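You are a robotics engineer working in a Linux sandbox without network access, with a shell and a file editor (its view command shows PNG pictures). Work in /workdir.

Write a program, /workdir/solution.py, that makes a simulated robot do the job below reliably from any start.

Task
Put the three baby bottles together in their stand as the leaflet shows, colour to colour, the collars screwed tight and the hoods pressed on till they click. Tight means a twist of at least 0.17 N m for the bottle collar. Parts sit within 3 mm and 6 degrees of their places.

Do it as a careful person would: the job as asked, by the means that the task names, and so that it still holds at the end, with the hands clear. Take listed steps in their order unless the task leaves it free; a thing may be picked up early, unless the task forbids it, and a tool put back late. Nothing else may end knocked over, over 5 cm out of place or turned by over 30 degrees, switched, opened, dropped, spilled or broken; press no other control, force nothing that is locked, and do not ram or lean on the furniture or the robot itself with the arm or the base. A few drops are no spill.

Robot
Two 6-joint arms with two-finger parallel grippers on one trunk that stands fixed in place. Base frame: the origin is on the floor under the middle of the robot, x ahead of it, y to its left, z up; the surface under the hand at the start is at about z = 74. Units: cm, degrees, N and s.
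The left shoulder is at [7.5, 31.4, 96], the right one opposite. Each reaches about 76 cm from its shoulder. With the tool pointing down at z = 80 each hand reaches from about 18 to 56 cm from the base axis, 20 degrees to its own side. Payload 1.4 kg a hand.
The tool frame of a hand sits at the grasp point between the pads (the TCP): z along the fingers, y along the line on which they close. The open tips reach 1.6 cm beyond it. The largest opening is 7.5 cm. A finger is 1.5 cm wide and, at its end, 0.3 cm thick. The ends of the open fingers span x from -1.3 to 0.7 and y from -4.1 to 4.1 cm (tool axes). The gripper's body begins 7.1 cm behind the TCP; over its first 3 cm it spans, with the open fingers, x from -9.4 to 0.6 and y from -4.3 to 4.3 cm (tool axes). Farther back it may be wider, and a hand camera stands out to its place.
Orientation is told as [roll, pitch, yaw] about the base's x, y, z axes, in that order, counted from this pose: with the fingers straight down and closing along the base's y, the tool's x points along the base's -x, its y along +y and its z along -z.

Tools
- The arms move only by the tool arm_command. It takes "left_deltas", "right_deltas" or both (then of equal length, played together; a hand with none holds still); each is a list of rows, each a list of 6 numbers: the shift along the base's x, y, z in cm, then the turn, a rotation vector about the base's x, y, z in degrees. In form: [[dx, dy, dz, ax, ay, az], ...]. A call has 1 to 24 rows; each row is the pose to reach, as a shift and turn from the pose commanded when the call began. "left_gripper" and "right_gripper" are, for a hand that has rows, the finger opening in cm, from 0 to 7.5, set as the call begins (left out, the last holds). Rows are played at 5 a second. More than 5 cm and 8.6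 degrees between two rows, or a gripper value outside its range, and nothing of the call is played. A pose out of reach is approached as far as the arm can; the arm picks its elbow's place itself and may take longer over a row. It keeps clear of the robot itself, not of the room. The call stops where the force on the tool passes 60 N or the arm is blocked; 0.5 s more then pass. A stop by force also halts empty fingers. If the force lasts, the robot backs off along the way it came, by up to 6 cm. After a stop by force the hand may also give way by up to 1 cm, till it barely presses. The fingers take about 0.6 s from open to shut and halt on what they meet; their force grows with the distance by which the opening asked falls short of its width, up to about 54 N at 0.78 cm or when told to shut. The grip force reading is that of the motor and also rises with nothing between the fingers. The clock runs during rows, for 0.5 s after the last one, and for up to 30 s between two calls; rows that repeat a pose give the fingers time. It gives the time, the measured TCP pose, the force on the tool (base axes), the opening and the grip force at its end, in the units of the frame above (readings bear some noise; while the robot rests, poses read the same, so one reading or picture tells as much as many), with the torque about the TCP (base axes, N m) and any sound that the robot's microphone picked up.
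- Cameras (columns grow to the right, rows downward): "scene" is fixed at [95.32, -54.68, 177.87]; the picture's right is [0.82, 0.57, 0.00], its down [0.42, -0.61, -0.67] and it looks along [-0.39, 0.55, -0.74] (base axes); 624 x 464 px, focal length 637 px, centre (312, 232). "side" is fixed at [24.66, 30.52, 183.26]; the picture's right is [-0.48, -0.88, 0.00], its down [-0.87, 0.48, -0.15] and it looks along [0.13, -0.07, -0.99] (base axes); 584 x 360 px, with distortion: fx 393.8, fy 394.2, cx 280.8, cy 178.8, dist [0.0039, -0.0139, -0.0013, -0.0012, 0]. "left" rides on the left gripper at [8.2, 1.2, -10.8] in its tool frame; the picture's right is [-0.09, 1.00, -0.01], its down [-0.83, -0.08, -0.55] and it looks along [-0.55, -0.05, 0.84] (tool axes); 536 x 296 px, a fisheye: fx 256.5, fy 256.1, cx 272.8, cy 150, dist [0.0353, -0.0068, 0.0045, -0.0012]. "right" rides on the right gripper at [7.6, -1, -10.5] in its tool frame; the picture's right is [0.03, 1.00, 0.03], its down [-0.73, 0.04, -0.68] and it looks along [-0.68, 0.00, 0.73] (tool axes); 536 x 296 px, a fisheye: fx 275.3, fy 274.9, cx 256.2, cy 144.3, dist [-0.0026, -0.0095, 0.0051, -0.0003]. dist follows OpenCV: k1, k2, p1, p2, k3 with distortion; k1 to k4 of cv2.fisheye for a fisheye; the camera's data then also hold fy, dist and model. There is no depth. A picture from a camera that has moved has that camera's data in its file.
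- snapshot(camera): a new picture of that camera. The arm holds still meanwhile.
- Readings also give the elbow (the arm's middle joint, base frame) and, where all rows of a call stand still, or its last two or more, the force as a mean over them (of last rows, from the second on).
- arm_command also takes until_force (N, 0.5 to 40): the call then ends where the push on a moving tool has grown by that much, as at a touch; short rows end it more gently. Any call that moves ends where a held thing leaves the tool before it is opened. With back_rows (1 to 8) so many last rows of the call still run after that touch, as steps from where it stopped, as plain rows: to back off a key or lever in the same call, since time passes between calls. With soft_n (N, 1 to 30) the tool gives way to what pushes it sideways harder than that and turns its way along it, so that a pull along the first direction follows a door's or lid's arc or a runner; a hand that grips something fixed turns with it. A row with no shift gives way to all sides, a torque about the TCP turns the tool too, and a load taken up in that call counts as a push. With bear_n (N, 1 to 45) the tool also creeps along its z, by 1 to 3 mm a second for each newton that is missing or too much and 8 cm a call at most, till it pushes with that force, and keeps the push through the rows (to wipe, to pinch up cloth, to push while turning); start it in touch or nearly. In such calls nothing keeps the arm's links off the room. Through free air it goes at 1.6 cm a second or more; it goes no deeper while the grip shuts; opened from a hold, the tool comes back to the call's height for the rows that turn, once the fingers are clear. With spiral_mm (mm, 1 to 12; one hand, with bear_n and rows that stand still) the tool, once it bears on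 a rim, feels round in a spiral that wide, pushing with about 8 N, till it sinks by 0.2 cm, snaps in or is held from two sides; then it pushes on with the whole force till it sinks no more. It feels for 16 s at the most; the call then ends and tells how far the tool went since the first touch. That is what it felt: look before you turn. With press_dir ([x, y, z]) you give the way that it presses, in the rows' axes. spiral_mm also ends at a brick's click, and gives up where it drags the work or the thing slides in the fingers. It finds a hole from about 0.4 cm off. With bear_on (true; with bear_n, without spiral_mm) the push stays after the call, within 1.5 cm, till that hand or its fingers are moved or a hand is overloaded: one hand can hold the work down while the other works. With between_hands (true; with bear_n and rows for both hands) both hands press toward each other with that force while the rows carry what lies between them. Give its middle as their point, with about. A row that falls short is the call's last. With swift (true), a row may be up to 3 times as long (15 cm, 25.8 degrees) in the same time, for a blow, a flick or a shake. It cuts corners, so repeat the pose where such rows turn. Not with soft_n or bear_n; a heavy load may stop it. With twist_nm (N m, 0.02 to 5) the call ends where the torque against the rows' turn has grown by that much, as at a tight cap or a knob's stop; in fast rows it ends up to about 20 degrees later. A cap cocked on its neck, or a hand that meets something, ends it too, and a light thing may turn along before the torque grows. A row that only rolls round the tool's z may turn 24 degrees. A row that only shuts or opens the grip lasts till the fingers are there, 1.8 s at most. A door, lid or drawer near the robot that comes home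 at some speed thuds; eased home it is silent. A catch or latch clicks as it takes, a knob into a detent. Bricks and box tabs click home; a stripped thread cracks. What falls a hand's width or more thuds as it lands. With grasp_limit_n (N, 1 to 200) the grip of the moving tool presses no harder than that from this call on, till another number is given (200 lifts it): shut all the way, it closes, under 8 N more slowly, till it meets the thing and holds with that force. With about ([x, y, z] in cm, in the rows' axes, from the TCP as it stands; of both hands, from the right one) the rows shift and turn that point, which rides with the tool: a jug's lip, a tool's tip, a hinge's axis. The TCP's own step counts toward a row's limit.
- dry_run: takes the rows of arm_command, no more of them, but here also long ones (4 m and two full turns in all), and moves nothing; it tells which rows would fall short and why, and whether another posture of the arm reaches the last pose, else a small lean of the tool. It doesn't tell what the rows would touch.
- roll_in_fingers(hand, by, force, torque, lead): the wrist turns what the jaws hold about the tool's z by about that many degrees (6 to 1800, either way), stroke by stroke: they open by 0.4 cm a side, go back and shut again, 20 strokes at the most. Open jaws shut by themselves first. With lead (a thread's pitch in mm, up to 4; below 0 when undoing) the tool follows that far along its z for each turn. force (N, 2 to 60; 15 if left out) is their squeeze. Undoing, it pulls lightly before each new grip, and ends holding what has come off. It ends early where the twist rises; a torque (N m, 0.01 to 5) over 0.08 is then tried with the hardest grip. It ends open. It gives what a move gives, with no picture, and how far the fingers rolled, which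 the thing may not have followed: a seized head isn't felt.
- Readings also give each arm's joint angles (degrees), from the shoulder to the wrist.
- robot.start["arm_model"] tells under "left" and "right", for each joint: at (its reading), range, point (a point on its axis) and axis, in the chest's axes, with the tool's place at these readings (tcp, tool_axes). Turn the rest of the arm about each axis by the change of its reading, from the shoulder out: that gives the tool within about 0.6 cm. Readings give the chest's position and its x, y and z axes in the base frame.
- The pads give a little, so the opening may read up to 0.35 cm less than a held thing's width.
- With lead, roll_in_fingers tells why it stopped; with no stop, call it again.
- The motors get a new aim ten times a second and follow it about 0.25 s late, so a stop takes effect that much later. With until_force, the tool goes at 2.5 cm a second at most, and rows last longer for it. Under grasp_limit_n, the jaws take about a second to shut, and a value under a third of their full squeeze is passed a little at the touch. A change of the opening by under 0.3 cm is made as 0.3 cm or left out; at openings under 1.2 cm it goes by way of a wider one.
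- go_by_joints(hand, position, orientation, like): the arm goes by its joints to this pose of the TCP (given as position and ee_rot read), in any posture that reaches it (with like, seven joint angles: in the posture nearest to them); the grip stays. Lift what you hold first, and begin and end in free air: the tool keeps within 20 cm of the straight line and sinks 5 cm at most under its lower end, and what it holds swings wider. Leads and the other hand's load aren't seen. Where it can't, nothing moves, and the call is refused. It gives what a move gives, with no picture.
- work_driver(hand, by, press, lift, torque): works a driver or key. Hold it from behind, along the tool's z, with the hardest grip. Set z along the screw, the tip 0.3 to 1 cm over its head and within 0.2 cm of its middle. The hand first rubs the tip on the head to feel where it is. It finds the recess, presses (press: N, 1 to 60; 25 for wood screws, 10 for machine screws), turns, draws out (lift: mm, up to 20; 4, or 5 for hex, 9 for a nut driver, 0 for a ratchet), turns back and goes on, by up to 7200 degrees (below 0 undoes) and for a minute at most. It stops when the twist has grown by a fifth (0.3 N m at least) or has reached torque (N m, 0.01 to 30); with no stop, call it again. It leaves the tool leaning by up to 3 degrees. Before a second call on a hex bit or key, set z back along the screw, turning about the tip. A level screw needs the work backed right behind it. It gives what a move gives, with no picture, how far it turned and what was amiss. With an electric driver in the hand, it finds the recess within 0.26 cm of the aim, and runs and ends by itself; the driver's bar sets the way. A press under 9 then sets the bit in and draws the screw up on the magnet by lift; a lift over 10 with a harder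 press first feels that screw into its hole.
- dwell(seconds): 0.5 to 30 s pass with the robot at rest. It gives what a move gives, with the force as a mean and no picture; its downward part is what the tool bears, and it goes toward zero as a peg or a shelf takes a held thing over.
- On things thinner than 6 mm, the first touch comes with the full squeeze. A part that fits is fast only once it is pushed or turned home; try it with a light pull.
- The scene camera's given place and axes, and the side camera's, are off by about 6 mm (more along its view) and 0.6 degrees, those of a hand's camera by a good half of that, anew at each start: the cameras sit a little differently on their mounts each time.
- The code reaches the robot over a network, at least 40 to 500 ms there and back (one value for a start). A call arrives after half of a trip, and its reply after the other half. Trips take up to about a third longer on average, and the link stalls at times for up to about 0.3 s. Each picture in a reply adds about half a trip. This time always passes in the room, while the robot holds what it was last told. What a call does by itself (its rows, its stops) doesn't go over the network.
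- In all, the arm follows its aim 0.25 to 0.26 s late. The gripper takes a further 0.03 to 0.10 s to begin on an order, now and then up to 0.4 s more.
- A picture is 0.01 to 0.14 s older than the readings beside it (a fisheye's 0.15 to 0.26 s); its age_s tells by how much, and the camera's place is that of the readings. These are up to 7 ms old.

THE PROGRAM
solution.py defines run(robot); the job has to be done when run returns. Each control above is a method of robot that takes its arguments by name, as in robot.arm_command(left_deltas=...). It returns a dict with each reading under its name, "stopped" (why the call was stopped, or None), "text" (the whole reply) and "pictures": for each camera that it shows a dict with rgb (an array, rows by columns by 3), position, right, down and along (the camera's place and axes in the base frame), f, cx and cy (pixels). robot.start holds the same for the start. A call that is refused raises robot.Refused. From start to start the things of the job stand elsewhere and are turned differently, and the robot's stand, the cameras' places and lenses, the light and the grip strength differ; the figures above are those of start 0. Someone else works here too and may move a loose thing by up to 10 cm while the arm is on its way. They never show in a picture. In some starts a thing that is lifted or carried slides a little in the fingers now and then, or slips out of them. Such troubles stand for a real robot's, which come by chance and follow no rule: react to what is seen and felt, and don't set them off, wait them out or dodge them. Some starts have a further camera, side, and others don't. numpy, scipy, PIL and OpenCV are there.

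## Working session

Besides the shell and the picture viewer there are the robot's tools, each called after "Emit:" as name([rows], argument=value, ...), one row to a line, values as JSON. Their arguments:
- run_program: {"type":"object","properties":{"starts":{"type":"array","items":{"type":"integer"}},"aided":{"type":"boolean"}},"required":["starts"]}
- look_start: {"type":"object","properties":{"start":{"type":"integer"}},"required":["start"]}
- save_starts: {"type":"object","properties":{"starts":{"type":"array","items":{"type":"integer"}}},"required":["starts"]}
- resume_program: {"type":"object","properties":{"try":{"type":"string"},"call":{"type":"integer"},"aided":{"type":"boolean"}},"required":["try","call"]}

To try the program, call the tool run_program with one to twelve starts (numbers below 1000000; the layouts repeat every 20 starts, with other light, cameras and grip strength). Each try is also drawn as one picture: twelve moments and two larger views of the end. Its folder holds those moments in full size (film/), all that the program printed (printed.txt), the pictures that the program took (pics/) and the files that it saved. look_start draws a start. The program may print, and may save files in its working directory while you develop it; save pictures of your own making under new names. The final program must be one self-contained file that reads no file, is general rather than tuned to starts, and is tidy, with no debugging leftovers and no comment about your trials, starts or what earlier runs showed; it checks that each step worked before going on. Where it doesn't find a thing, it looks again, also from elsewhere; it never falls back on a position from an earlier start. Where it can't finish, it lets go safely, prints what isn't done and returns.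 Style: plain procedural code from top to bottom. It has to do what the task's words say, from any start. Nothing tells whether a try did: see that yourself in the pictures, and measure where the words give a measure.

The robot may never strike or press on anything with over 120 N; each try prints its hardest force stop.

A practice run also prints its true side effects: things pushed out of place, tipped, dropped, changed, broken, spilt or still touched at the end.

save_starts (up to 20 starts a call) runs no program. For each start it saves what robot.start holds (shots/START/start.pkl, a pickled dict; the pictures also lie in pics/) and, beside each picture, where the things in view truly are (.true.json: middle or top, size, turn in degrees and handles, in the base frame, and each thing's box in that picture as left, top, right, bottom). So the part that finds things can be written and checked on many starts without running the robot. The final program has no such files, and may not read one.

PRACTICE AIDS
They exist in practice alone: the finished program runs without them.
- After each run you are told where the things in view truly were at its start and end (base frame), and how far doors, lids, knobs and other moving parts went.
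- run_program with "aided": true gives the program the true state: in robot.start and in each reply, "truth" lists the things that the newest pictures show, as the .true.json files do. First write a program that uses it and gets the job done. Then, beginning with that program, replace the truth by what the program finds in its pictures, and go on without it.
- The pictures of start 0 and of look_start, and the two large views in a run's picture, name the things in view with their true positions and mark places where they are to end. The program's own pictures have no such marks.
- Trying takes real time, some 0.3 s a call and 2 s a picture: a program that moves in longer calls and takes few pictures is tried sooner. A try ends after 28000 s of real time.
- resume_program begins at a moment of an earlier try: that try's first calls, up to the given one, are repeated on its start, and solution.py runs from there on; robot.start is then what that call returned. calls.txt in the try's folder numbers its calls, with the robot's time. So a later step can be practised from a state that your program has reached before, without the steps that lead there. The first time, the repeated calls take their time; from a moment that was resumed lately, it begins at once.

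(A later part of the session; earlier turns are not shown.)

Emit:
run_program(starts=[112,113,114,115,116,117,118,119,120,121,122,123])

```text
start 112: the program ran to its end; ended at 1237 s after 935 calls; force stops 0; side effects: none; picture: runs/043_start112/film.png
truly, at the start (base frame, cm): bottle stand middle [47.5, 20.5, 75.0], turned -131.0 degrees; vented baby bottle middle [25.8, 42.2, 79.4], turned -91.0 degrees; vent tube middle [44.3, 45.3, 79.7], turned -128.0 degrees; latex teat middle [52.1, 1.3, 75.2], turned -83.0 degrees; vented baby bottle middle [27.3, 51.5, 79.4], turned -84.0 degrees; vent tube middle [51.6, 56.1, 79.7], turned -3.0 degrees; latex teat middle [31.4, -8.2, 75.2], turned -98.0 degrees; vented baby bottle middle [31.6, 65.5, 79.4], turned -52.0 degrees; vent tube middle [47.9, 50.7, 79.7], turned -86.0 degrees; latex teat middle [29.8, -19.7, 75.2], turned -55.0 degrees; bottle collar middle [42.5, -23.2, 74.3], turned -76.0 degrees; bottle hood middle [58.2, -8.0, 75.7], turned -54.0 degrees; bottle collar middle [38.3, -11.7, 74.3], turned -109.0 degrees; bottle hood middle [33.1, 6.0, 75.7], turned -88.0 degrees; bottle collar middle [39.0, -0.7, 74.3], turned -53.0 degrees; bottle hood middle [45.1, -10.4, 75.7], turned -96.0 degrees
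truly, at the end (base frame, cm): bottle stand middle [47.5, 20.6, 75.0], turned -131.0 degrees; vented baby bottle middle [52.8, 27.0, 80.2], turned -121.0 degrees; vent tube middle [52.8, 27.0, 82.7], turned 180.0 degrees; latex teat middle [47.4, 20.5, 88.4], turned -99.0 degrees; vented baby bottle middle [47.4, 20.6, 80.2], turned 151.0 degrees; vent tube middle [47.3, 20.5, 82.7], turned -67.0 degrees; latex teat middle [52.9, 27.0, 88.4], turned -76.0 degrees; vented baby bottle middle [41.9, 14.3, 80.2], turned -75.0 degrees; vent tube middle [41.9, 14.3, 82.7], turned -73.0 degrees; latex teat middle [41.9, 14.3, 88.4], turned 48.0 degrees; bottle collar middle [52.8, 27.0, 86.0], turned 160.0 degrees; bottle hood middle [52.8, 27.0, 88.7], turned -22.0 degrees; bottle collar middle [47.4, 20.6, 86.0], turned 47.0 degrees; bottle hood middle [47.4, 20.6, 88.7], turned -58.0 degrees; bottle collar middle [41.9, 14.3, 86.0], turned -150.0 degrees; bottle hood middle [41.9, 14.3, 88.7], turned -75.0 degrees
Trying again: the jaws did not shut on the yellow vent.

start 113: the program ran to its end; ended at 1312 s after 1049 calls; force stops 0; side effects: none; picture: runs/043_start113/film.png
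truly, at the start (base frame, cm): bottle stand middle [47.7, 21.4, 74.9], turned -78.0 degrees; vented baby bottle middle [31.5, 34.9, 79.3], turned -111.0 degrees; vent tube middle [48.4, 48.0, 79.6], turned -8.0 degrees; latex teat middle [44.0, -1.5, 75.1], turned -91.0 degrees; vented baby bottle middle [34.6, 57.5, 79.3], turned -86.0 degrees; vent tube middle [51.1, 60.8, 79.6], turned 50.0 degrees; latex teat middle [31.8, -8.0, 75.1], turned -74.0 degrees; vented baby bottle middle [36.6, 46.9, 79.3], turned -48.0 degrees; vent tube middle [49.8, 54.4, 79.6], turned -66.0 degrees; latex teat middle [58.0, -1.8, 75.1], turned -89.0 degrees; bottle collar middle [41.3, -11.4, 74.2], turned -90.0 degrees; bottle hood middle [32.6, -19.9, 75.6], turned -97.0 degrees; bottle collar middle [36.2, 7.5, 74.2], turned -108.0 degrees; bottle hood middle [38.3, -0.9, 75.6], turned -68.0 degrees; bottle collar middle [40.3, -22.3, 74.2], turned -39.0 degrees; bottle hood middle [59.5, -17.5, 75.6], turned -103.0 degrees
truly, at the end (base frame, cm): bottle stand middle [47.4, 21.5, 74.9], turned -77.0 degrees; vented baby bottle middle [45.5, 29.9, 80.1], turned -86.0 degrees; vent tube middle [45.4, 29.9, 82.6], turned 29.0 degrees; latex teat middle [47.3, 21.6, 88.3], turned -120.0 degrees; vented baby bottle middle [47.3, 21.6, 80.1], turned 179.0 degrees; vent tube middle [47.3, 21.6, 82.6], turned -22.0 degrees; latex teat middle [45.4, 29.9, 88.3], turned 16.0 degrees; vented baby bottle middle [49.3, 13.3, 80.1], turned -146.0 degrees; vent tube middle [49.2, 13.4, 82.6], turned -151.0 degrees; latex teat middle [49.2, 13.4, 88.3], turned -125.0 degrees; bottle collar middle [45.5, 29.9, 85.8], turned 171.0 degrees; bottle hood middle [45.5, 29.9, 88.5], turned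 -34.0 degrees; bottle collar middle [47.3, 21.6, 85.8], turned 82.0 degrees; bottle hood middle [47.3, 21.6, 88.5], turned -34.0 degrees; bottle collar middle [49.3, 13.3, 85.8], turned 179.0 degrees; bottle hood middle [49.3, 13.3, 88.5], turned -57.0 degrees
Trying again: the jaws did not shut on the green vent.

start 114: the program ran to its end; ended at 1521 s after 1005 calls; force stops 0; side effects: none; picture: runs/043_start114/film.png
truly, at the start (base frame, cm): bottle stand middle [51.5, 17.5, 76.5], turned -144.0 degrees; vented baby bottle middle [35.7, 49.1, 80.9], turned -93.0 degrees; vent tube middle [53.2, 56.0, 81.2], turned 155.0 degrees; latex teat middle [27.3, -5.8, 76.7], turned -101.0 degrees; vented baby bottle middle [40.1, 59.6, 80.9], turned -142.0 degrees; vent tube middle [52.3, 43.0, 81.2], turned 7.0 degrees; latex teat middle [28.4, -15.0, 76.7], turned -64.0 degrees; vented baby bottle middle [33.3, 25.1, 80.9], turned -46.0 degrees; vent tube middle [52.7, 49.5, 81.2], turned -70.0 degrees; latex teat middle [50.7, -20.4, 76.7], turned -91.0 degrees; bottle collar middle [38.4, -19.8, 75.8], turned -79.0 degrees; bottle hood middle [60.6, -6.0, 77.2], turned -77.0 degrees; bottle collar middle [39.0, -4.7, 75.8], turned -81.0 degrees; bottle hood middle [48.8, -4.9, 77.2], turned -96.0 degrees; bottle collar middle [37.6, -12.0, 75.8], turned -69.0 degrees; bottle hood middle [31.1, -24.6, 77.2], turned -135.0 degrees
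truly, at the end (base frame, cm): bottle stand middle [51.6, 17.5, 76.5], turned -144.0 degrees; vented baby bottle middle [58.5, 22.5, 81.7], turned -123.0 degrees; vent tube middle [58.6, 22.5, 84.2], turned 130.0 degrees; latex teat middle [58.6, 22.5, 89.9], turned -50.0 degrees; vented baby bottle middle [51.7, 17.5, 81.7], turned -145.0 degrees; vent tube middle [51.7, 17.5, 84.2], turned 4.0 degrees; latex teat middle [51.7, 17.6, 89.9], turned 1.0 degrees; vented baby bottle middle [44.7, 12.6, 81.7], turned -19.0 degrees; vent tube middle [44.7, 12.7, 84.2], turned -44.0 degrees; latex teat middle [44.7, 12.7, 89.9], turned 49.0 degrees; bottle collar middle [58.5, 22.5, 87.5], turned 161.0 degrees; bottle hood middle [58.5, 22.5, 90.2], turned -20.0 degrees; bottle collar middle [51.7, 17.5, 87.5], turned 160.0 degrees; bottle hood middle [51.7, 17.5, 90.2], turned -71.0 degrees; bottle collar middle [44.7, 12.6, 87.5], turned 158.0 degrees; bottle hood middle [44.7, 12.6, 90.2], turned -98.0 degrees
Trying again: the tan teat is not where it was.

start 115: the program ran to its end; ended at 1513 s after 868 calls; force stops 0; side effects: none; picture: runs/043_start115/film.png
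truly, at the start (base frame, cm): bottle stand middle [47.8, 18.1, 75.6], turned -86.0 degrees; vented baby bottle middle [28.0, 56.2, 80.0], turned -110.0 degrees; vent tube middle [43.3, 46.1, 80.4], turned 122.0 degrees; latex teat middle [33.2, -5.3, 75.8], turned -99.0 degrees; vented baby bottle middle [27.5, 35.2, 80.0], turned -106.0 degrees; vent tube middle [46.2, 51.9, 80.4], turned -175.0 degrees; latex teat middle [53.4, -13.7, 75.8], turned -67.0 degrees; vented baby bottle middle [30.3, 47.5, 80.0], turned -29.0 degrees; vent tube middle [49.1, 57.7, 80.4], turned 127.0 degrees; latex teat middle [32.2, -15.4, 75.8], turned -132.0 degrees; bottle collar middle [41.2, -10.8, 75.0], turned -65.0 degrees; bottle hood middle [51.1, -20.8, 76.4], turned -87.0 degrees; bottle collar middle [39.8, -24.0, 75.0], turned -71.0 degrees; bottle hood middle [55.9, -4.9, 76.4], turned -70.0 degrees; bottle collar middle [31.5, 8.7, 75.0], turned -119.0 degrees; bottle hood middle [32.1, 0.2, 76.4], turned -88.0 degrees
truly, at the end (base frame, cm): bottle stand middle [47.8, 18.2, 75.6], turned -86.0 degrees; vented baby bottle middle [47.1, 26.7, 80.8], turned -151.0 degrees; vent tube middle [47.2, 26.6, 83.4], turned 116.0 degrees; latex teat middle [47.2, 26.6, 89.0], turned -31.0 degrees; vented baby bottle middle [47.7, 18.2, 80.8], turned -59.0 degrees; vent tube middle [47.6, 18.3, 83.4], turned -127.0 degrees; latex teat middle [48.2, 9.9, 89.0], turned -66.0 degrees; vented baby bottle middle [48.4, 9.8, 80.8], turned -143.0 degrees; vent tube middle [48.3, 9.8, 83.4], turned 31.0 degrees; latex teat middle [47.7, 18.3, 89.0], turned 1.0 degrees; bottle collar middle [47.1, 26.7, 86.6], turned 174.0 degrees; bottle hood middle [47.1, 26.7, 89.3], turned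 1.0 degrees; bottle collar middle [47.7, 18.2, 86.6], turned -92.0 degrees; bottle hood middle [47.7, 18.2, 89.3], turned -35.0 degrees; bottle collar middle [48.4, 9.8, 86.6], turned 53.0 degrees; bottle hood middle [48.4, 9.8, 89.3], turned -64.0 degrees

start 116: the program ran to its end; ended at 1711 s after 1173 calls; force stops 0; side effects: none; picture: runs/043_start116/film.png
truly, at the start (base frame, cm): bottle stand middle [46.4, 23.0, 76.1], turned -109.0 degrees; vented baby bottle middle [24.4, 55.3, 80.5], turned -80.0 degrees; vent tube middle [49.0, 50.4, 80.9], turned -130.0 degrees; latex teat middle [30.4, 5.6, 76.3], turned -89.0 degrees; vented baby bottle middle [25.5, 64.6, 80.5], turned -105.0 degrees; vent tube middle [48.4, 56.9, 80.9], turned -45.0 degrees; latex teat middle [29.1, 0.5, 76.3], turned -96.0 degrees; vented baby bottle middle [25.7, 39.1, 80.5], turned -40.0 degrees; vent tube middle [47.9, 63.3, 80.9], turned 147.0 degrees; latex teat middle [30.0, -7.7, 76.3], turned -90.0 degrees; bottle collar middle [41.5, -6.5, 75.5], turned -81.0 degrees; bottle hood middle [52.4, 6.2, 76.9], turned -80.0 degrees; bottle collar middle [37.5, 0.0, 75.5], turned -126.0 degrees; bottle hood middle [55.4, -15.0, 76.9], turned -110.0 degrees; bottle collar middle [46.2, -14.4, 75.5], turned -87.0 degrees; bottle hood middle [56.4, -3.2, 76.9], turned -42.0 degrees
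truly, at the end (base frame, cm): bottle stand middle [46.4, 23.0, 76.1], turned -109.0 degrees; vented baby bottle middle [49.2, 31.0, 81.3], turned -153.0 degrees; vent tube middle [49.2, 31.0, 83.9], turned -164.0 degrees; latex teat middle [49.2, 31.0, 89.5], turned 1.0 degrees; vented baby bottle middle [46.5, 23.1, 81.3], turned -144.0 degrees; vent tube middle [46.5, 23.1, 83.9], turned -39.0 degrees; latex teat middle [46.5, 23.1, 89.5], turned -7.0 degrees; vented baby bottle middle [43.6, 15.0, 81.3], turned -50.0 degrees; vent tube middle [43.5, 15.0, 83.9], turned 161.0 degrees; latex teat middle [43.6, 15.0, 89.5], turned 8.0 degrees; bottle collar middle [49.1, 31.0, 87.1], turned 132.0 degrees; bottle hood middle [49.1, 31.0, 89.8], turned -64.0 degrees; bottle collar middle [46.5, 23.1, 87.1], turned 134.0 degrees; bottle hood middle [46.5, 23.1, 89.8], turned -53.0 degrees; bottle collar middle [43.6, 15.0, 87.1], turned -150.0 degrees; bottle hood middle [43.6, 15.0, 89.8], turned -31.0 degrees
Trying again: the jaws did not shut on the green vent.

start 117: the program ran to its end; ended at 1349 s after 871 calls; force stops 0; side effects: none; picture: runs/043_start117/film.png
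truly, at the start (base frame, cm): bottle stand middle [43.9, 12.5, 74.9], turned -116.0 degrees; vented baby bottle middle [31.1, 33.5, 79.3], turned -102.0 degrees; vent tube middle [65.4, 49.6, 79.6], turned 106.0 degrees; latex teat middle [29.7, 4.6, 75.1], turned -115.0 degrees; vented baby bottle middle [35.6, 46.3, 79.3], turned -81.0 degrees; vent tube middle [59.9, 37.8, 79.6], turned 163.0 degrees; latex teat middle [28.1, -10.7, 75.1], turned -67.0 degrees; vented baby bottle middle [51.5, 53.9, 79.3], turned -83.0 degrees; vent tube middle [62.6, 43.7, 79.6], turned -103.0 degrees; latex teat middle [26.7, -22.9, 75.1], turned -107.0 degrees; bottle collar middle [37.3, -14.1, 74.2], turned -67.0 degrees; bottle hood middle [55.0, -19.4, 75.6], turned -58.0 degrees; bottle collar middle [33.5, -22.3, 74.2], turned -98.0 degrees; bottle hood middle [47.1, -15.7, 75.6], turned -101.0 degrees; bottle collar middle [38.4, -7.7, 74.2], turned -103.0 degrees; bottle hood middle [51.2, -7.3, 75.6], turned -104.0 degrees
truly, at the end (base frame, cm): bottle stand middle [43.9, 12.5, 74.9], turned -116.0 degrees; vented baby bottle middle [47.6, 20.1, 80.1], turned -88.0 degrees; vent tube middle [47.5, 20.1, 82.6], turned 109.0 degrees; latex teat middle [47.5, 20.1, 88.3], turned -39.0 degrees; vented baby bottle middle [43.9, 12.6, 80.1], turned -67.0 degrees; vent tube middle [43.8, 12.5, 82.6], turned -158.0 degrees; latex teat middle [43.8, 12.5, 88.3], turned 38.0 degrees; vented baby bottle middle [40.1, 4.9, 80.1], turned -107.0 degrees; vent tube middle [40.0, 4.9, 82.6], turned -124.0 degrees; latex teat middle [40.0, 4.9, 88.3], turned -44.0 degrees; bottle collar middle [47.6, 20.1, 85.8], turned -155.0 degrees; bottle hood middle [47.6, 20.1, 88.5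], turned 17.0 degrees; bottle collar middle [43.9, 12.6, 85.8], turned -162.0 degrees; bottle hood middle [43.9, 12.6, 88.5], turned -77.0 degrees; bottle collar middle [40.1, 4.9, 85.8], turned 109.0 degrees; bottle hood middle [40.1, 4.9, 88.5], turned -116.0 degrees

start 118: the program ran to its end; ended at 1138 s after 795 calls; force stops 0; side effects: none; picture: runs/043_start118/film.png
truly, at the start (base frame, cm): bottle stand middle [43.2, 26.5, 76.6], turned -81.0 degrees; vented baby bottle middle [30.4, 53.9, 81.0], turned -102.0 degrees; vent tube middle [60.7, 44.3, 81.3], turned 3.0 degrees; latex teat middle [31.0, 15.6, 76.8], turned -96.0 degrees; vented baby bottle middle [44.5, 55.1, 81.0], turned -118.0 degrees; vent tube middle [60.2, 50.8, 81.3], turned -161.0 degrees; latex teat middle [27.6, -3.2, 76.8], turned -91.0 degrees; vented baby bottle middle [26.5, 40.6, 81.0], turned -72.0 degrees; vent tube middle [61.2, 37.9, 81.3], turned 170.0 degrees; latex teat middle [35.4, -13.3, 76.8], turned -62.0 degrees; bottle collar middle [45.5, -14.9, 75.9], turned -79.0 degrees; bottle hood middle [52.7, 8.4, 77.3], turned -51.0 degrees; bottle collar middle [42.6, -9.0, 75.9], turned -60.0 degrees; bottle hood middle [65.8, 6.7, 77.3], turned -110.0 degrees; bottle collar middle [40.1, 4.8, 75.9], turned -60.0 degrees; bottle hood middle [51.6, -15.8, 77.3], turned -103.0 degrees
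truly, at the end (base frame, cm): bottle stand middle [42.8, 26.6, 76.6], turned -80.0 degrees; vented baby bottle middle [41.3, 35.0, 81.8], turned -134.0 degrees; vent tube middle [41.3, 34.9, 84.3], turned -5.0 degrees; latex teat middle [41.3, 34.9, 90.0], turned -69.0 degrees; vented baby bottle middle [42.7, 26.6, 81.8], turned -109.0 degrees; vent tube middle [42.7, 26.5, 84.3], turned -162.0 degrees; latex teat middle [42.7, 26.5, 90.0], turned -11.0 degrees; vented baby bottle middle [44.1, 18.3, 81.8], turned -164.0 degrees; vent tube middle [44.0, 18.4, 84.3], turned 113.0 degrees; latex teat middle [44.0, 18.3, 90.0], turned -68.0 degrees; bottle collar middle [41.3, 35.0, 87.6], turned -133.0 degrees; bottle hood middle [41.3, 35.0, 90.3], turned -36.0 degrees; bottle collar middle [42.7, 26.6, 87.6], turned -167.0 degrees; bottle hood middle [42.7, 26.6, 90.3], turned -96.0 degrees; bottle collar middle [44.1, 18.3, 87.6], turned 108.0 degrees; bottle hood middle [44.1, 18.3, 90.3], turned -59.0 degrees

start 119: the program ran to its end; ended at 1315 s after 928 calls; force stops 0; side effects: none; picture: runs/043_start119/film.png
truly, at the start (base frame, cm): bottle stand middle [47.2, 18.6, 75.1], turned -90.0 degrees; vented baby bottle middle [35.1, 41.9, 79.5], turned -118.0 degrees; vent tube middle [57.9, 47.1, 79.9], turned -105.0 degrees; latex teat middle [37.7, 10.7, 75.3], turned -95.0 degrees; vented baby bottle middle [41.7, 56.9, 79.5], turned -113.0 degrees; vent tube middle [56.2, 60.0, 79.9], turned -75.0 degrees; latex teat middle [30.9, -5.4, 75.3], turned -124.0 degrees; vented baby bottle middle [27.5, 58.9, 79.5], turned -58.0 degrees; vent tube middle [57.0, 53.5, 79.9], turned -11.0 degrees; latex teat middle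 [30.2, -17.1, 75.3], turned -86.0 degrees; bottle collar middle [39.9, -10.4, 74.5], turned -96.0 degrees; bottle hood middle [55.6, 9.0, 75.9], turned -107.0 degrees; bottle collar middle [37.6, -20.2, 74.5], turned -89.0 degrees; bottle hood middle [43.5, -4.4, 75.9], turned -110.0 degrees; bottle collar middle [33.4, 5.8, 74.5], turned -93.0 degrees; bottle hood middle [56.9, -6.2, 75.9], turned -110.0 degrees
truly, at the end (base frame, cm): bottle stand middle [47.2, 18.6, 75.1], turned -90.0 degrees; vented baby bottle middle [47.0, 27.0, 80.3], turned -97.0 degrees; vent tube middle [47.0, 27.0, 82.9], turned -79.0 degrees; latex teat middle [47.0, 27.0, 88.5], turned 38.0 degrees; vented baby bottle middle [47.0, 18.5, 80.3], turned -155.0 degrees; vent tube middle [47.0, 18.5, 82.9], turned -84.0 degrees; latex teat middle [47.0, 18.5, 88.5], turned -48.0 degrees; vented baby bottle middle [47.1, 10.1, 80.3], turned 172.0 degrees; vent tube middle [47.1, 10.2, 82.9], turned -99.0 degrees; latex teat middle [47.1, 10.1, 88.5], turned -66.0 degrees; bottle collar middle [47.0, 27.0, 86.1], turned -137.0 degrees; bottle hood middle [47.0, 27.0, 88.8], turned -115.0 degrees; bottle collar middle [47.0, 18.5, 86.1], turned -161.0 degrees; bottle hood middle [47.0, 18.5, 88.8], turned -67.0 degrees; bottle collar middle [47.1, 10.1, 86.1], turned 62.0 degrees; bottle hood middle [47.1, 10.1, 88.8], turned -100.0 degrees

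start 120: the program ran to its end; ended at 1193 s after 835 calls; force stops 0; side effects: none; picture: runs/043_start120/film.png
truly, at the start (base frame, cm): bottle stand middle [43.0, 29.2, 75.7], turned -83.0 degrees; vented baby bottle middle [31.8, 44.2, 80.1], turned -93.0 degrees; vent tube middle [40.8, 52.7, 80.4], turned 99.0 degrees; latex teat middle [55.7, -3.7, 75.9], turned -58.0 degrees; vented baby bottle middle [29.1, 54.9, 80.1], turned -68.0 degrees; vent tube middle [41.1, 59.2, 80.4], turned 161.0 degrees; latex teat middle [33.0, -2.4, 75.9], turned -85.0 degrees; vented baby bottle middle [25.9, 64.5, 80.1], turned -68.0 degrees; vent tube middle [41.3, 65.7, 80.4], turned -18.0 degrees; latex teat middle [50.0, 6.3, 75.9], turned -71.0 degrees; bottle collar middle [41.0, 8.1, 75.0], turned -64.0 degrees; bottle hood middle [58.0, -12.2, 76.4], turned -104.0 degrees; bottle collar middle [44.9, -4.2, 75.0], turned -93.0 degrees; bottle hood middle [49.3, -16.8, 76.4], turned -123.0 degrees; bottle collar middle [39.3, -14.4, 75.0], turned -68.0 degrees; bottle hood middle [33.0, 5.9, 76.4], turned -90.0 degrees
truly, at the end (base frame, cm): bottle stand middle [43.6, 29.0, 75.7], turned -81.0 degrees; vented baby bottle middle [42.4, 37.3, 80.9], turned -97.0 degrees; vent tube middle [42.4, 37.3, 83.4], turned 98.0 degrees; latex teat middle [44.9, 20.7, 89.1], turned 17.0 degrees; vented baby bottle middle [43.6, 29.0, 80.9], turned -133.0 degrees; vent tube middle [43.7, 28.9, 83.4], turned 90.0 degrees; latex teat middle [42.4, 37.3, 89.1], turned -28.0 degrees; vented baby bottle middle [44.9, 20.7, 80.9], turned -113.0 degrees; latex teat middle [43.6, 28.9, 89.1], turned -73.0 degrees; bottle collar middle [42.4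, 37.3, 86.7], turned 167.0 degrees; bottle hood middle [42.4, 37.3, 89.4], turned -29.0 degrees; bottle collar middle [43.6, 29.0, 86.7], turned 98.0 degrees; bottle hood middle [43.6, 29.0, 89.4], turned -72.0 degrees; bottle collar middle [44.9, 20.7, 86.7], turned -164.0 degrees; bottle hood middle [44.9, 20.7, 89.4], turned -61.0 degrees; drying stand middle [41.1, 59.2, 79.0], turned -92.0 degrees

start 121: the program ran to its end; ended at 1510 s after 1071 calls; force stops 0; side effects: none; picture: runs/043_start121/film.png
truly, at the start (base frame, cm): bottle stand middle [45.0, 19.5, 76.0], turned -111.0 degrees; vented baby bottle middle [35.1, 65.5, 80.4], turned -113.0 degrees; vent tube middle [46.3, 48.8, 80.8], turned 125.0 degrees; latex teat middle [29.0, 9.8, 76.2], turned -63.0 degrees; vented baby bottle middle [28.7, 44.3, 80.4], turned -109.0 degrees; vent tube middle [45.7, 61.8, 80.8], turned 73.0 degrees; latex teat middle [31.1, -8.3, 76.2], turned -75.0 degrees; vented baby bottle middle [31.0, 52.0, 80.4], turned -75.0 degrees; vent tube middle [46.0, 55.3, 80.8], turned 52.0 degrees; latex teat middle [32.4, -13.7, 76.2], turned -65.0 degrees; bottle collar middle [41.3, -9.3, 75.4], turned -134.0 degrees; bottle hood middle [50.0, 2.7, 76.8], turned -58.0 degrees; bottle collar middle [36.6, -17.4, 75.4], turned -102.0 degrees; bottle hood middle [57.2, -2.2, 76.8], turned -78.0 degrees; bottle collar middle [41.7, -0.7, 75.4], turned -76.0 degrees; bottle hood middle [50.6, -7.4, 76.8], turned -84.0 degrees
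truly, at the end (base frame, cm): bottle stand middle [45.1, 19.5, 76.0], turned -110.0 degrees; vented baby bottle middle [47.9, 27.4, 81.2], turned -155.0 degrees; vent tube middle [48.0, 27.4, 83.8], turned 110.0 degrees; latex teat middle [48.0, 27.5, 89.4], turned -10.0 degrees; vented baby bottle middle [45.0, 19.5, 81.2], turned -173.0 degrees; vent tube middle [44.9, 19.5, 83.8], turned 34.0 degrees; latex teat middle [44.9, 19.5, 89.4], turned 3.0 degrees; vented baby bottle middle [42.1, 11.5, 81.2], turned -166.0 degrees; vent tube middle [42.0, 11.5, 83.8], turned 2.0 degrees; latex teat middle [42.0, 11.6, 89.4], turned -27.0 degrees; bottle collar middle [47.9, 27.4, 87.0], turned 106.0 degrees; bottle hood middle [47.9, 27.4, 89.7], turned -44.0 degrees; bottle collar middle [45.0, 19.5, 87.0], turned 132.0 degrees; bottle hood middle [45.0, 19.5, 89.7], turned -47.0 degrees; bottle collar middle [42.1, 11.5, 87.0], turned 124.0 degrees; bottle hood middle [42.1, 11.5, 89.7], turned -72.0 degrees
Trying again: the tan teat is not where it was.

start 122: the program ran to its end; ended at 1212 s after 843 calls; force stops 0; side effects: none; picture: runs/043_start122/film.png
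truly, at the start (base frame, cm): bottle stand middle [44.4, 17.1, 75.0], turned -93.0 degrees; vented baby bottle middle [43.1, 51.1, 79.4], turned -141.0 degrees; vent tube middle [60.4, 44.5, 79.7], turned 140.0 degrees; latex teat middle [32.7, -5.5, 75.2], turned -101.0 degrees; vented baby bottle middle [46.5, 42.1, 79.4], turned -100.0 degrees; vent tube middle [57.9, 57.2, 79.7], turned -99.0 degrees; latex teat middle [36.3, -11.9, 75.2], turned -92.0 degrees; vented baby bottle middle [31.9, 29.2, 79.4], turned -94.0 degrees; vent tube middle [59.1, 50.9, 79.7], turned 144.0 degrees; latex teat middle [30.4, -18.3, 75.2], turned -74.0 degrees; bottle collar middle [44.8, -8.7, 74.3], turned -76.0 degrees; bottle hood middle [56.5, -5.1, 75.7], turned -107.0 degrees; bottle collar middle [45.8, -1.6, 74.3], turned -121.0 degrees; bottle hood middle [52.3, -21.5, 75.7], turned -86.0 degrees; bottle collar middle [41.2, -24.6, 74.3], turned -55.0 degrees; bottle hood middle [57.2, 7.0, 75.7], turned -92.0 degrees
truly, at the end (base frame, cm): bottle stand middle [44.4, 17.1, 75.0], turned -93.0 degrees; vented baby bottle middle [44.7, 25.5, 80.2], turned -140.0 degrees; vent tube middle [44.6, 25.5, 82.7], turned 154.0 degrees; latex teat middle [44.6, 25.5, 88.4], turned -25.0 degrees; vented baby bottle middle [44.4, 17.1, 80.2], turned -117.0 degrees; vent tube middle [44.4, 17.2, 82.7], turned -116.0 degrees; latex teat middle [44.4, 17.2, 88.4], turned -25.0 degrees; vented baby bottle middle [44.0, 8.7, 80.2], turned 175.0 degrees; vent tube middle [43.9, 8.7, 82.7], turned 50.0 degrees; latex teat middle [43.9, 8.7, 88.4], turned -90.0 degrees; bottle collar middle [44.7, 25.5, 85.9], turned -170.0 degrees; bottle hood middle [44.7, 25.5, 88.6],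 turned -97.0 degrees; bottle collar middle [44.4, 17.1, 85.9], turned 100.0 degrees; bottle hood middle [44.4, 17.1, 88.6], turned -25.0 degrees; bottle collar middle [44.0, 8.7, 85.9], turned 142.0 degrees; bottle hood middle [44.0, 8.7, 88.6], turned -122.0 degrees

start 123: the program ran to its end; ended at 1176 s after 947 calls; force stops 0; side effects: none; picture: runs/043_start123/film.png
truly, at the start (base frame, cm): bottle stand middle [41.1, 20.5, 76.1], turned -100.0 degrees; vented baby bottle middle [35.4, 60.2, 80.5], turned -128.0 degrees; vent tube middle [46.2, 60.8, 80.8], turned -34.0 degrees; latex teat middle [30.0, 8.3, 76.3], turned -89.0 degrees; vented baby bottle middle [25.5, 32.8, 80.5], turned -102.0 degrees; vent tube middle [44.0, 54.7, 80.8], turned 63.0 degrees; latex teat middle [30.3, 2.3, 76.3], turned -123.0 degrees; vented baby bottle middle [22.1, 50.4, 80.5], turned -98.0 degrees; vent tube middle [41.7, 48.6, 80.8], turned -149.0 degrees; latex teat middle [31.4, -18.3, 76.3], turned -79.0 degrees; bottle collar middle [38.4, -1.4, 75.4], turned -105.0 degrees; bottle hood middle [52.7, -14.2, 76.8], turned -63.0 degrees; bottle collar middle [44.3, -19.5, 75.4], turned -65.0 degrees; bottle hood middle [59.4, 4.1, 76.8], turned -85.0 degrees; bottle collar middle [41.2, -8.2, 75.4], turned -90.0 degrees; bottle hood middle [55.5, -4.3, 76.8], turned -77.0 degrees
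truly, at the end (base frame, cm): bottle stand middle [40.9, 20.7, 76.1], turned -101.0 degrees; vented baby bottle middle [42.4, 29.1, 81.3], turned 165.0 degrees; vent tube middle [42.4, 29.1, 83.8], turned -93.0 degrees; latex teat middle [42.4, 29.2, 89.5], turned -62.0 degrees; vented baby bottle middle [40.8, 20.7, 81.3], turned -97.0 degrees; vent tube middle [40.8, 20.7, 83.8], turned 56.0 degrees; latex teat middle [40.9, 20.7, 89.5], turned -43.0 degrees; vented baby bottle middle [39.2, 12.4, 81.3], turned -157.0 degrees; vent tube middle [39.2, 12.4, 83.8], turned -170.0 degrees; bottle collar middle [42.4, 29.1, 87.1], turned 96.0 degrees; bottle hood middle [42.4, 29.1, 89.8], turned 10.0 degrees; bottle collar middle [40.8, 20.7, 87.1], turned -141.0 degrees; bottle hood middle [40.8, 20.7, 89.8], turned -73.0 degrees; bottle collar middle [39.2, 12.4, 87.1], turned 143.0 degrees; bottle hood middle [39.2, 12.4, 89.8], turned -69.0 degrees; drying stand middle [43.9, 54.6, 79.4], turned -111.0 degrees
```

```bash
cd /workdir; cmp solution.py tmp/sol_43.py && echo same; grep -c "shut on the [a-z]* vent" runs/0[34]*/printed.txt runs/0[34]*/log.txt | grep -v ":0"; grep -n "def grasp_pose" -A10 tmp/src_37/f_plan.py; grep -n '^GRIP' -A1 tmp/src_37/a_head.py; ls runs/043_start123/film runs/043_start120/film | tr '\n' ' '
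```

```text
same
runs/033_start75/printed.txt:1
runs/043_start112/printed.txt:1
runs/043_start113/printed.txt:1
runs/043_start116/printed.txt:1
runs/038_start0/log.txt:2
runs/038_start2/log.txt:2
runs/039_start6/log.txt:2
runs/039_start7/log.txt:2
runs/042_start16/log.txt:2
124:def grasp_pose(thing, yaw, pitch):
125-    """The hand's pose that has the fingertips at their height on a part."""
126-    axes, along = tool_axes(yaw, pitch), thing["axes"][:, 2]
127-    corners = np.array([[x, 0, FINGER[0, 0]] for x in (FINGER[0, 1], FINGER_BACK)])
128-    drop = -((corners - PAD) @ axes.T @ along).min()
129-    height = DEEP_GRIP if thing["kind"] == "collar" and rides(thing) else GRIP[thing["kind"]][0]
130-    return thing["at"] + (height + drop) * along - axes @ PAD, axes
131-
132-
133-def grip_of(thing, pose):
134-    """How a thing that stands free would sit in a hand at this pose."""
111:GRIP = {"bottle": (7.0, 4.95, 7.5, 14), "vent": (0.35, 1.75, 4.0, 6), "teat": (0.6, 2.66, 4.5, 5),
112-        "collar": (0.3, 4.51, 6.2, 200), "hood": (1.2, 4.52, 6.4, 15)}
runs/043_start120/film: 00_0s.png 01_32s.png 02_96s.png 03_135s.png 04_192s.png 05_272s.png 06_419s.png 07_586s.png 08_762s.png 09_893s.png 10_1044s.png 11_1193s.png  runs/043_start123/film: 00_0s.png 01_35s.png 02_97s.png 03_138s.png 04_200s.png 05_282s.png 06_389s.png 07_545s.png 08_753s.png 09_881s.png 10_1030s.png 11_1176s.png 
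```

View /workdir/runs/043_start123/film.png

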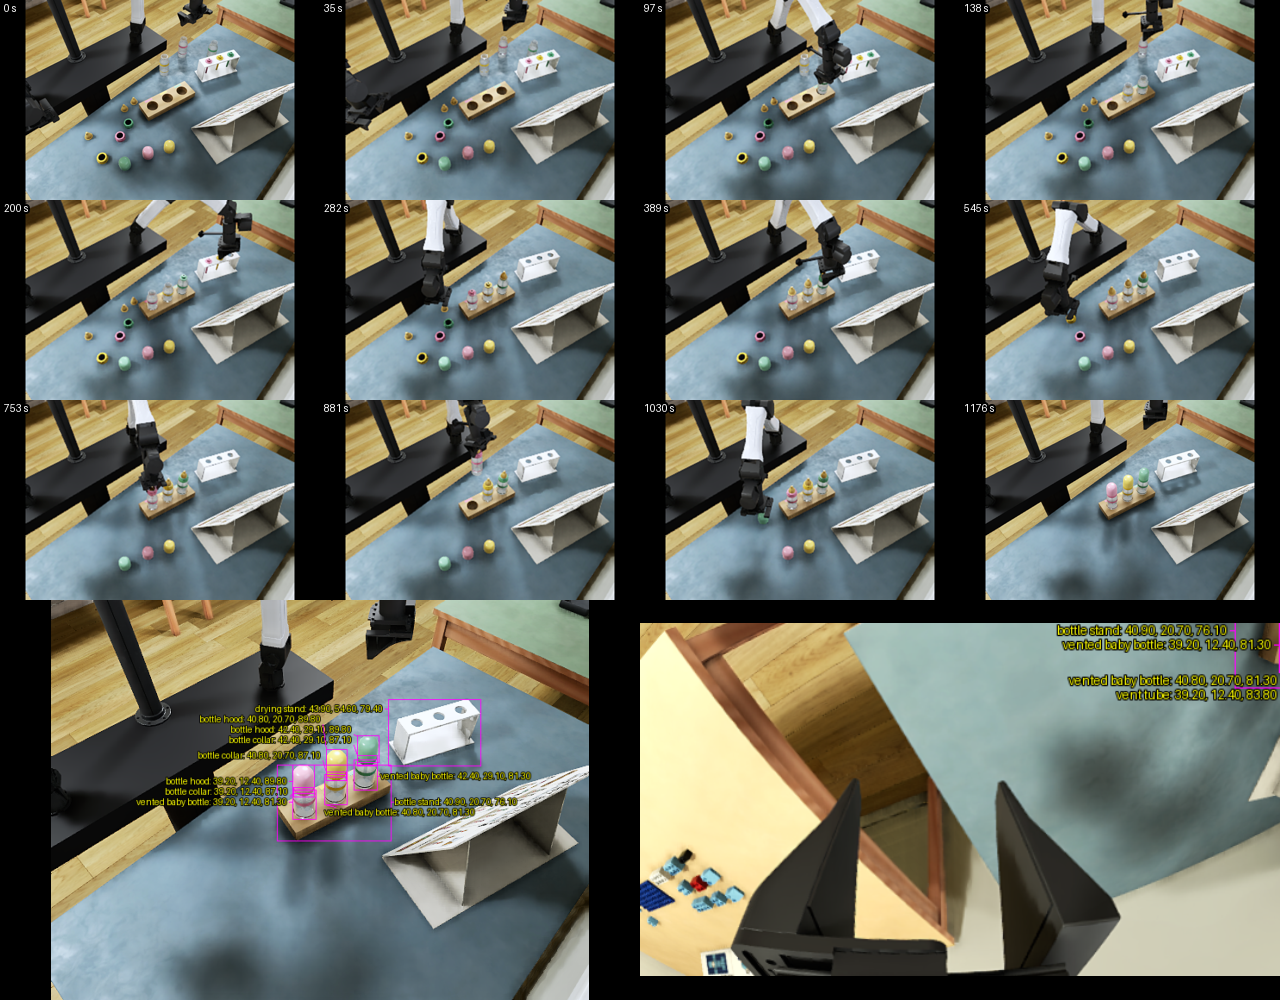

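```bash
cd /workdir && diff tmp/src_37/d_see.py src/d_see.py; diff tmp/src_37/c_move.py src/c_move.py; diff tmp/src_37/a_head.py src/a_head.py | cut -c1-140; diff <(sed -n '/^def grasps/,/^def easy/p' tmp/src_37/f_plan.py) /dev/null | cut -c1-150; for r in 038_start0 038_start2 039_start6 039_start7; do grep -B5 "TROUBLE the jaws did not shut on the [a-z]* vent" runs/$r/log.txt | tr -s ' ' | cut -c1-170; done; python3 -c "
import cv2,numpy as np
I=[cv2.imread('runs/043_start120/film/'+f) for f in ('04_192s.png','05_272s.png','11_1193s.png')]
cv2.imwrite('tmp/m.jpg',np.hstack([i[:,80:560] for i in I]))"
```

```text
232c232
<     hung = thing["kind"] == "vent" and not thing["holder"] and thing["at"][2] > 5
---
>     hung = thing["kind"] == "vent" and not thing["holder"] and thing["at"][2] > 8
329c329,330
<     information = information[:6, :6] - information[:6, 6:] @ np.linalg.solve((information + prior)[6:, 6:], information[6:, :6])
---
>     spent = information[:6, 6:] @ np.linalg.solve((information + prior)[6:, 6:], information[6:, :6])
>     information = information[:6, :6] - spent
362a364,376
> def with_riders(thing):
>     """A part and, if it is a bottle, the parts that are on it."""
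>     return [thing] + (STACKS[thing["colour"]][1:] if thing["kind"] == "bottle" else [])
> 
> 
> def put_whole(thing, at, axes, deviations, holder=None):
>     """Say where a part is taken to be, with all that is on it."""
>     for each in with_riders(thing):
>         put_thing(each, at + axes[:, 2] * (SEAT[each["kind"]] - SEAT[thing["kind"]]), axes,
>                   np.repeat([0.05, 0.003], 3) * (each is not thing), holder)
>     loosen(with_riders(thing), at, deviations)
> 
> 
470c484
<                        "at": np.zeros(3), "axes": np.eye(3), "holder": None, "shown": False,
---
>                        "at": np.zeros(3), "axes": np.eye(3), "holder": None, "shown": False, "astray": False,
160c160
<     """Joint angles from a pose on, straight up by height and toward the shoulder by pull, and by more where the reach ends."""
---
>     """Joint angles from a pose on, up by height and toward the shoulder by pull, or more where the reach ends."""
23a24
> REACH = 60  # from under a shoulder, along the table
39a41,42
> WRIST_MOTOR = np.array([[ahead, 3 * np.cos(angle), 3 * np.sin(angle)]
>                         for ahead in np.linspace(-2.5, 9.5, 7) for angle in np.radians(range(0, 360, 45))])
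41c44,45
< BODY = np.array([[[-12, -42, 8.5], [17, 42, 15.5]], [[0, 23.5, 15], [13.3, 36.5, 27]], [[0, -36.5, 15], [13.3, -23.5, 27]]])
---
> BODY = np.array([[[-12, -42, 8.5], [17, 42, 15.5]],
>                  [[0, 23.5, 15], [13.3, 36.5, 27]], [[0, -36.5, 15], [13.3, -23.5, 27]]])
85a90,93
> # The tilts (degrees) at which a part comes to rest on the table, and how far from them it may be let go.
> STANCES = {"bottle": (0, 90), "vent": (81,), "teat": (0, 111), "collar": (0, 90, 180), "hood": (0, 103, 180)}
> LEANS = {"bottle": [0], "vent": range(0, -49, -8), "teat": range(0, 37, 4),
>          "collar": range(0, 29, 4), "hood": range(0, 29, 4)}
96a105
> TINT = {"green": (0, -1 / 6, 0), "yellow": (0, 0, 1 / 22), "pink": (0, 1 / 12, 0)}  # against the table, in Lab values
116c125
< MOST_PITCH = {"bottle": 54, "vent": 58, "teat": 30, "collar": 22, "hood": 38}  # degrees, for putting a part in its place
---
> MOST_PITCH = {"bottle": 54, "vent": 58, "teat": 30, "collar": 22, "hood": 38}  # degrees, for the hand at a seat
1,15d0
< def grasps(hand, thing, most_pitch):
<     """The ways to take a thing: for each pitch the cost, the best yaw and that pitch."""
<     points = hand_points(hand, GRIP[thing["kind"]][2])
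<     yaws = bearing(hand, thing["at"]) + np.radians(np.arange(-105, 106, 15))
<     stacked = [other for other in THINGS if np.linalg.norm((other["at"] - thing["at"])[:2]) < 1.5]
<     found = []
<     for pitch in np.radians(np.arange(-10, most_pitch + 1, 4)):
<         costs = np.array([pose_cost(hand, grasp_pose(thing, yaw, pitch), lift_height(thing), points, stacked)
<                           for yaw in yaws]) + tried(yaws, thing["grasp_yaws"])
<         if costs.min() < np.inf:
<             found.append((costs.min() + 5 * abs(pitch - np.radians(10)) + 3 * (pitch < 0.1), yaws[costs.argmin()], pitch))
<     return found
< 
< 
< def easy_to_take(hands, thing, most_pitch):
[180 266] fit_part vent green real 394 cpu 99
[180 266] pick left gven 0.23 0.17 
[182 267] look l gcol:98 ghoo:94 ttea:97 ttea:92 gbot:86 ybot:85 pbot:89 gven:68 yven:92 pven:91 tsta:87
[182 267] take_hold left gven 0.23 0.17 
[184 269] look l gcol:97 ttea:97 ttea:91 gbot:86 ybot:89 pbot:87 gven:?51 yven:86 pven:83 tsta:90
[185 273] TROUBLE the jaws did not shut on the green vent gven at [41.36 38.22 13.14] tilt 0.2 err [ 0.25 -20.98 3.14] truetilt 0
[209 283] pick left gven -0.12 0.17 
[211 285] look l gcol:100 ycol:97 ghoo:98 yhoo:100 phoo:100 gbot:66 ybot:77 pbot:88 gven:X31 pven:78 tsta:100
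[211 285] take_hold left gven -0.12 0.17 
[213 287] look l gcol:95 ycol:96 ghoo:97 yhoo:100 phoo:100 gbot:58 ybot:70 pbot:88 gven:?40 pven:85 tsta:98
[216 289] settle 0.15 3 [-0.32 -0.06 -0.02] [ 0.02 0.01 -0.06]
[217 293] TROUBLE the jaws did not shut on the green vent gven at [45.35 25.2 13.3 ] tilt 0.0 err [ 2.65 -0.3 -3.7 ] truetilt 73
[260 420] pick left gven 0.44 0.52 
[262 428] look l gven:93 pven:97
[262 428] take_hold left gven 0.44 0.52 
[264 430] look l gven:95 yven:100 pven:98
[268 433] settle 0.15 4 [0.07 0.15 0.17] [-0.02 -0.05 -0.37]
[269 437] TROUBLE the jaws did not shut on the green vent gven at [54.32 52.64 10.03] tilt 0.1 err [ 0.31 -0.06 0.03] truetilt 0
[315 502] pick left pven 0.76 0.38 
[317 511] look l pven:89
[317 511] take_hold left pven 0.76 0.38 
[319 512] look l pven:91
[321 514] settle 0.15 2 [-0.12 -0.18 0.25] [-0.04 -0.06 -0.26]
[322 518] TROUBLE the jaws did not shut on the pink vent pven at [49.82 53.95 10.09] tilt 0.0 err [-1.67 0.95 -0.01] truetilt 0
```

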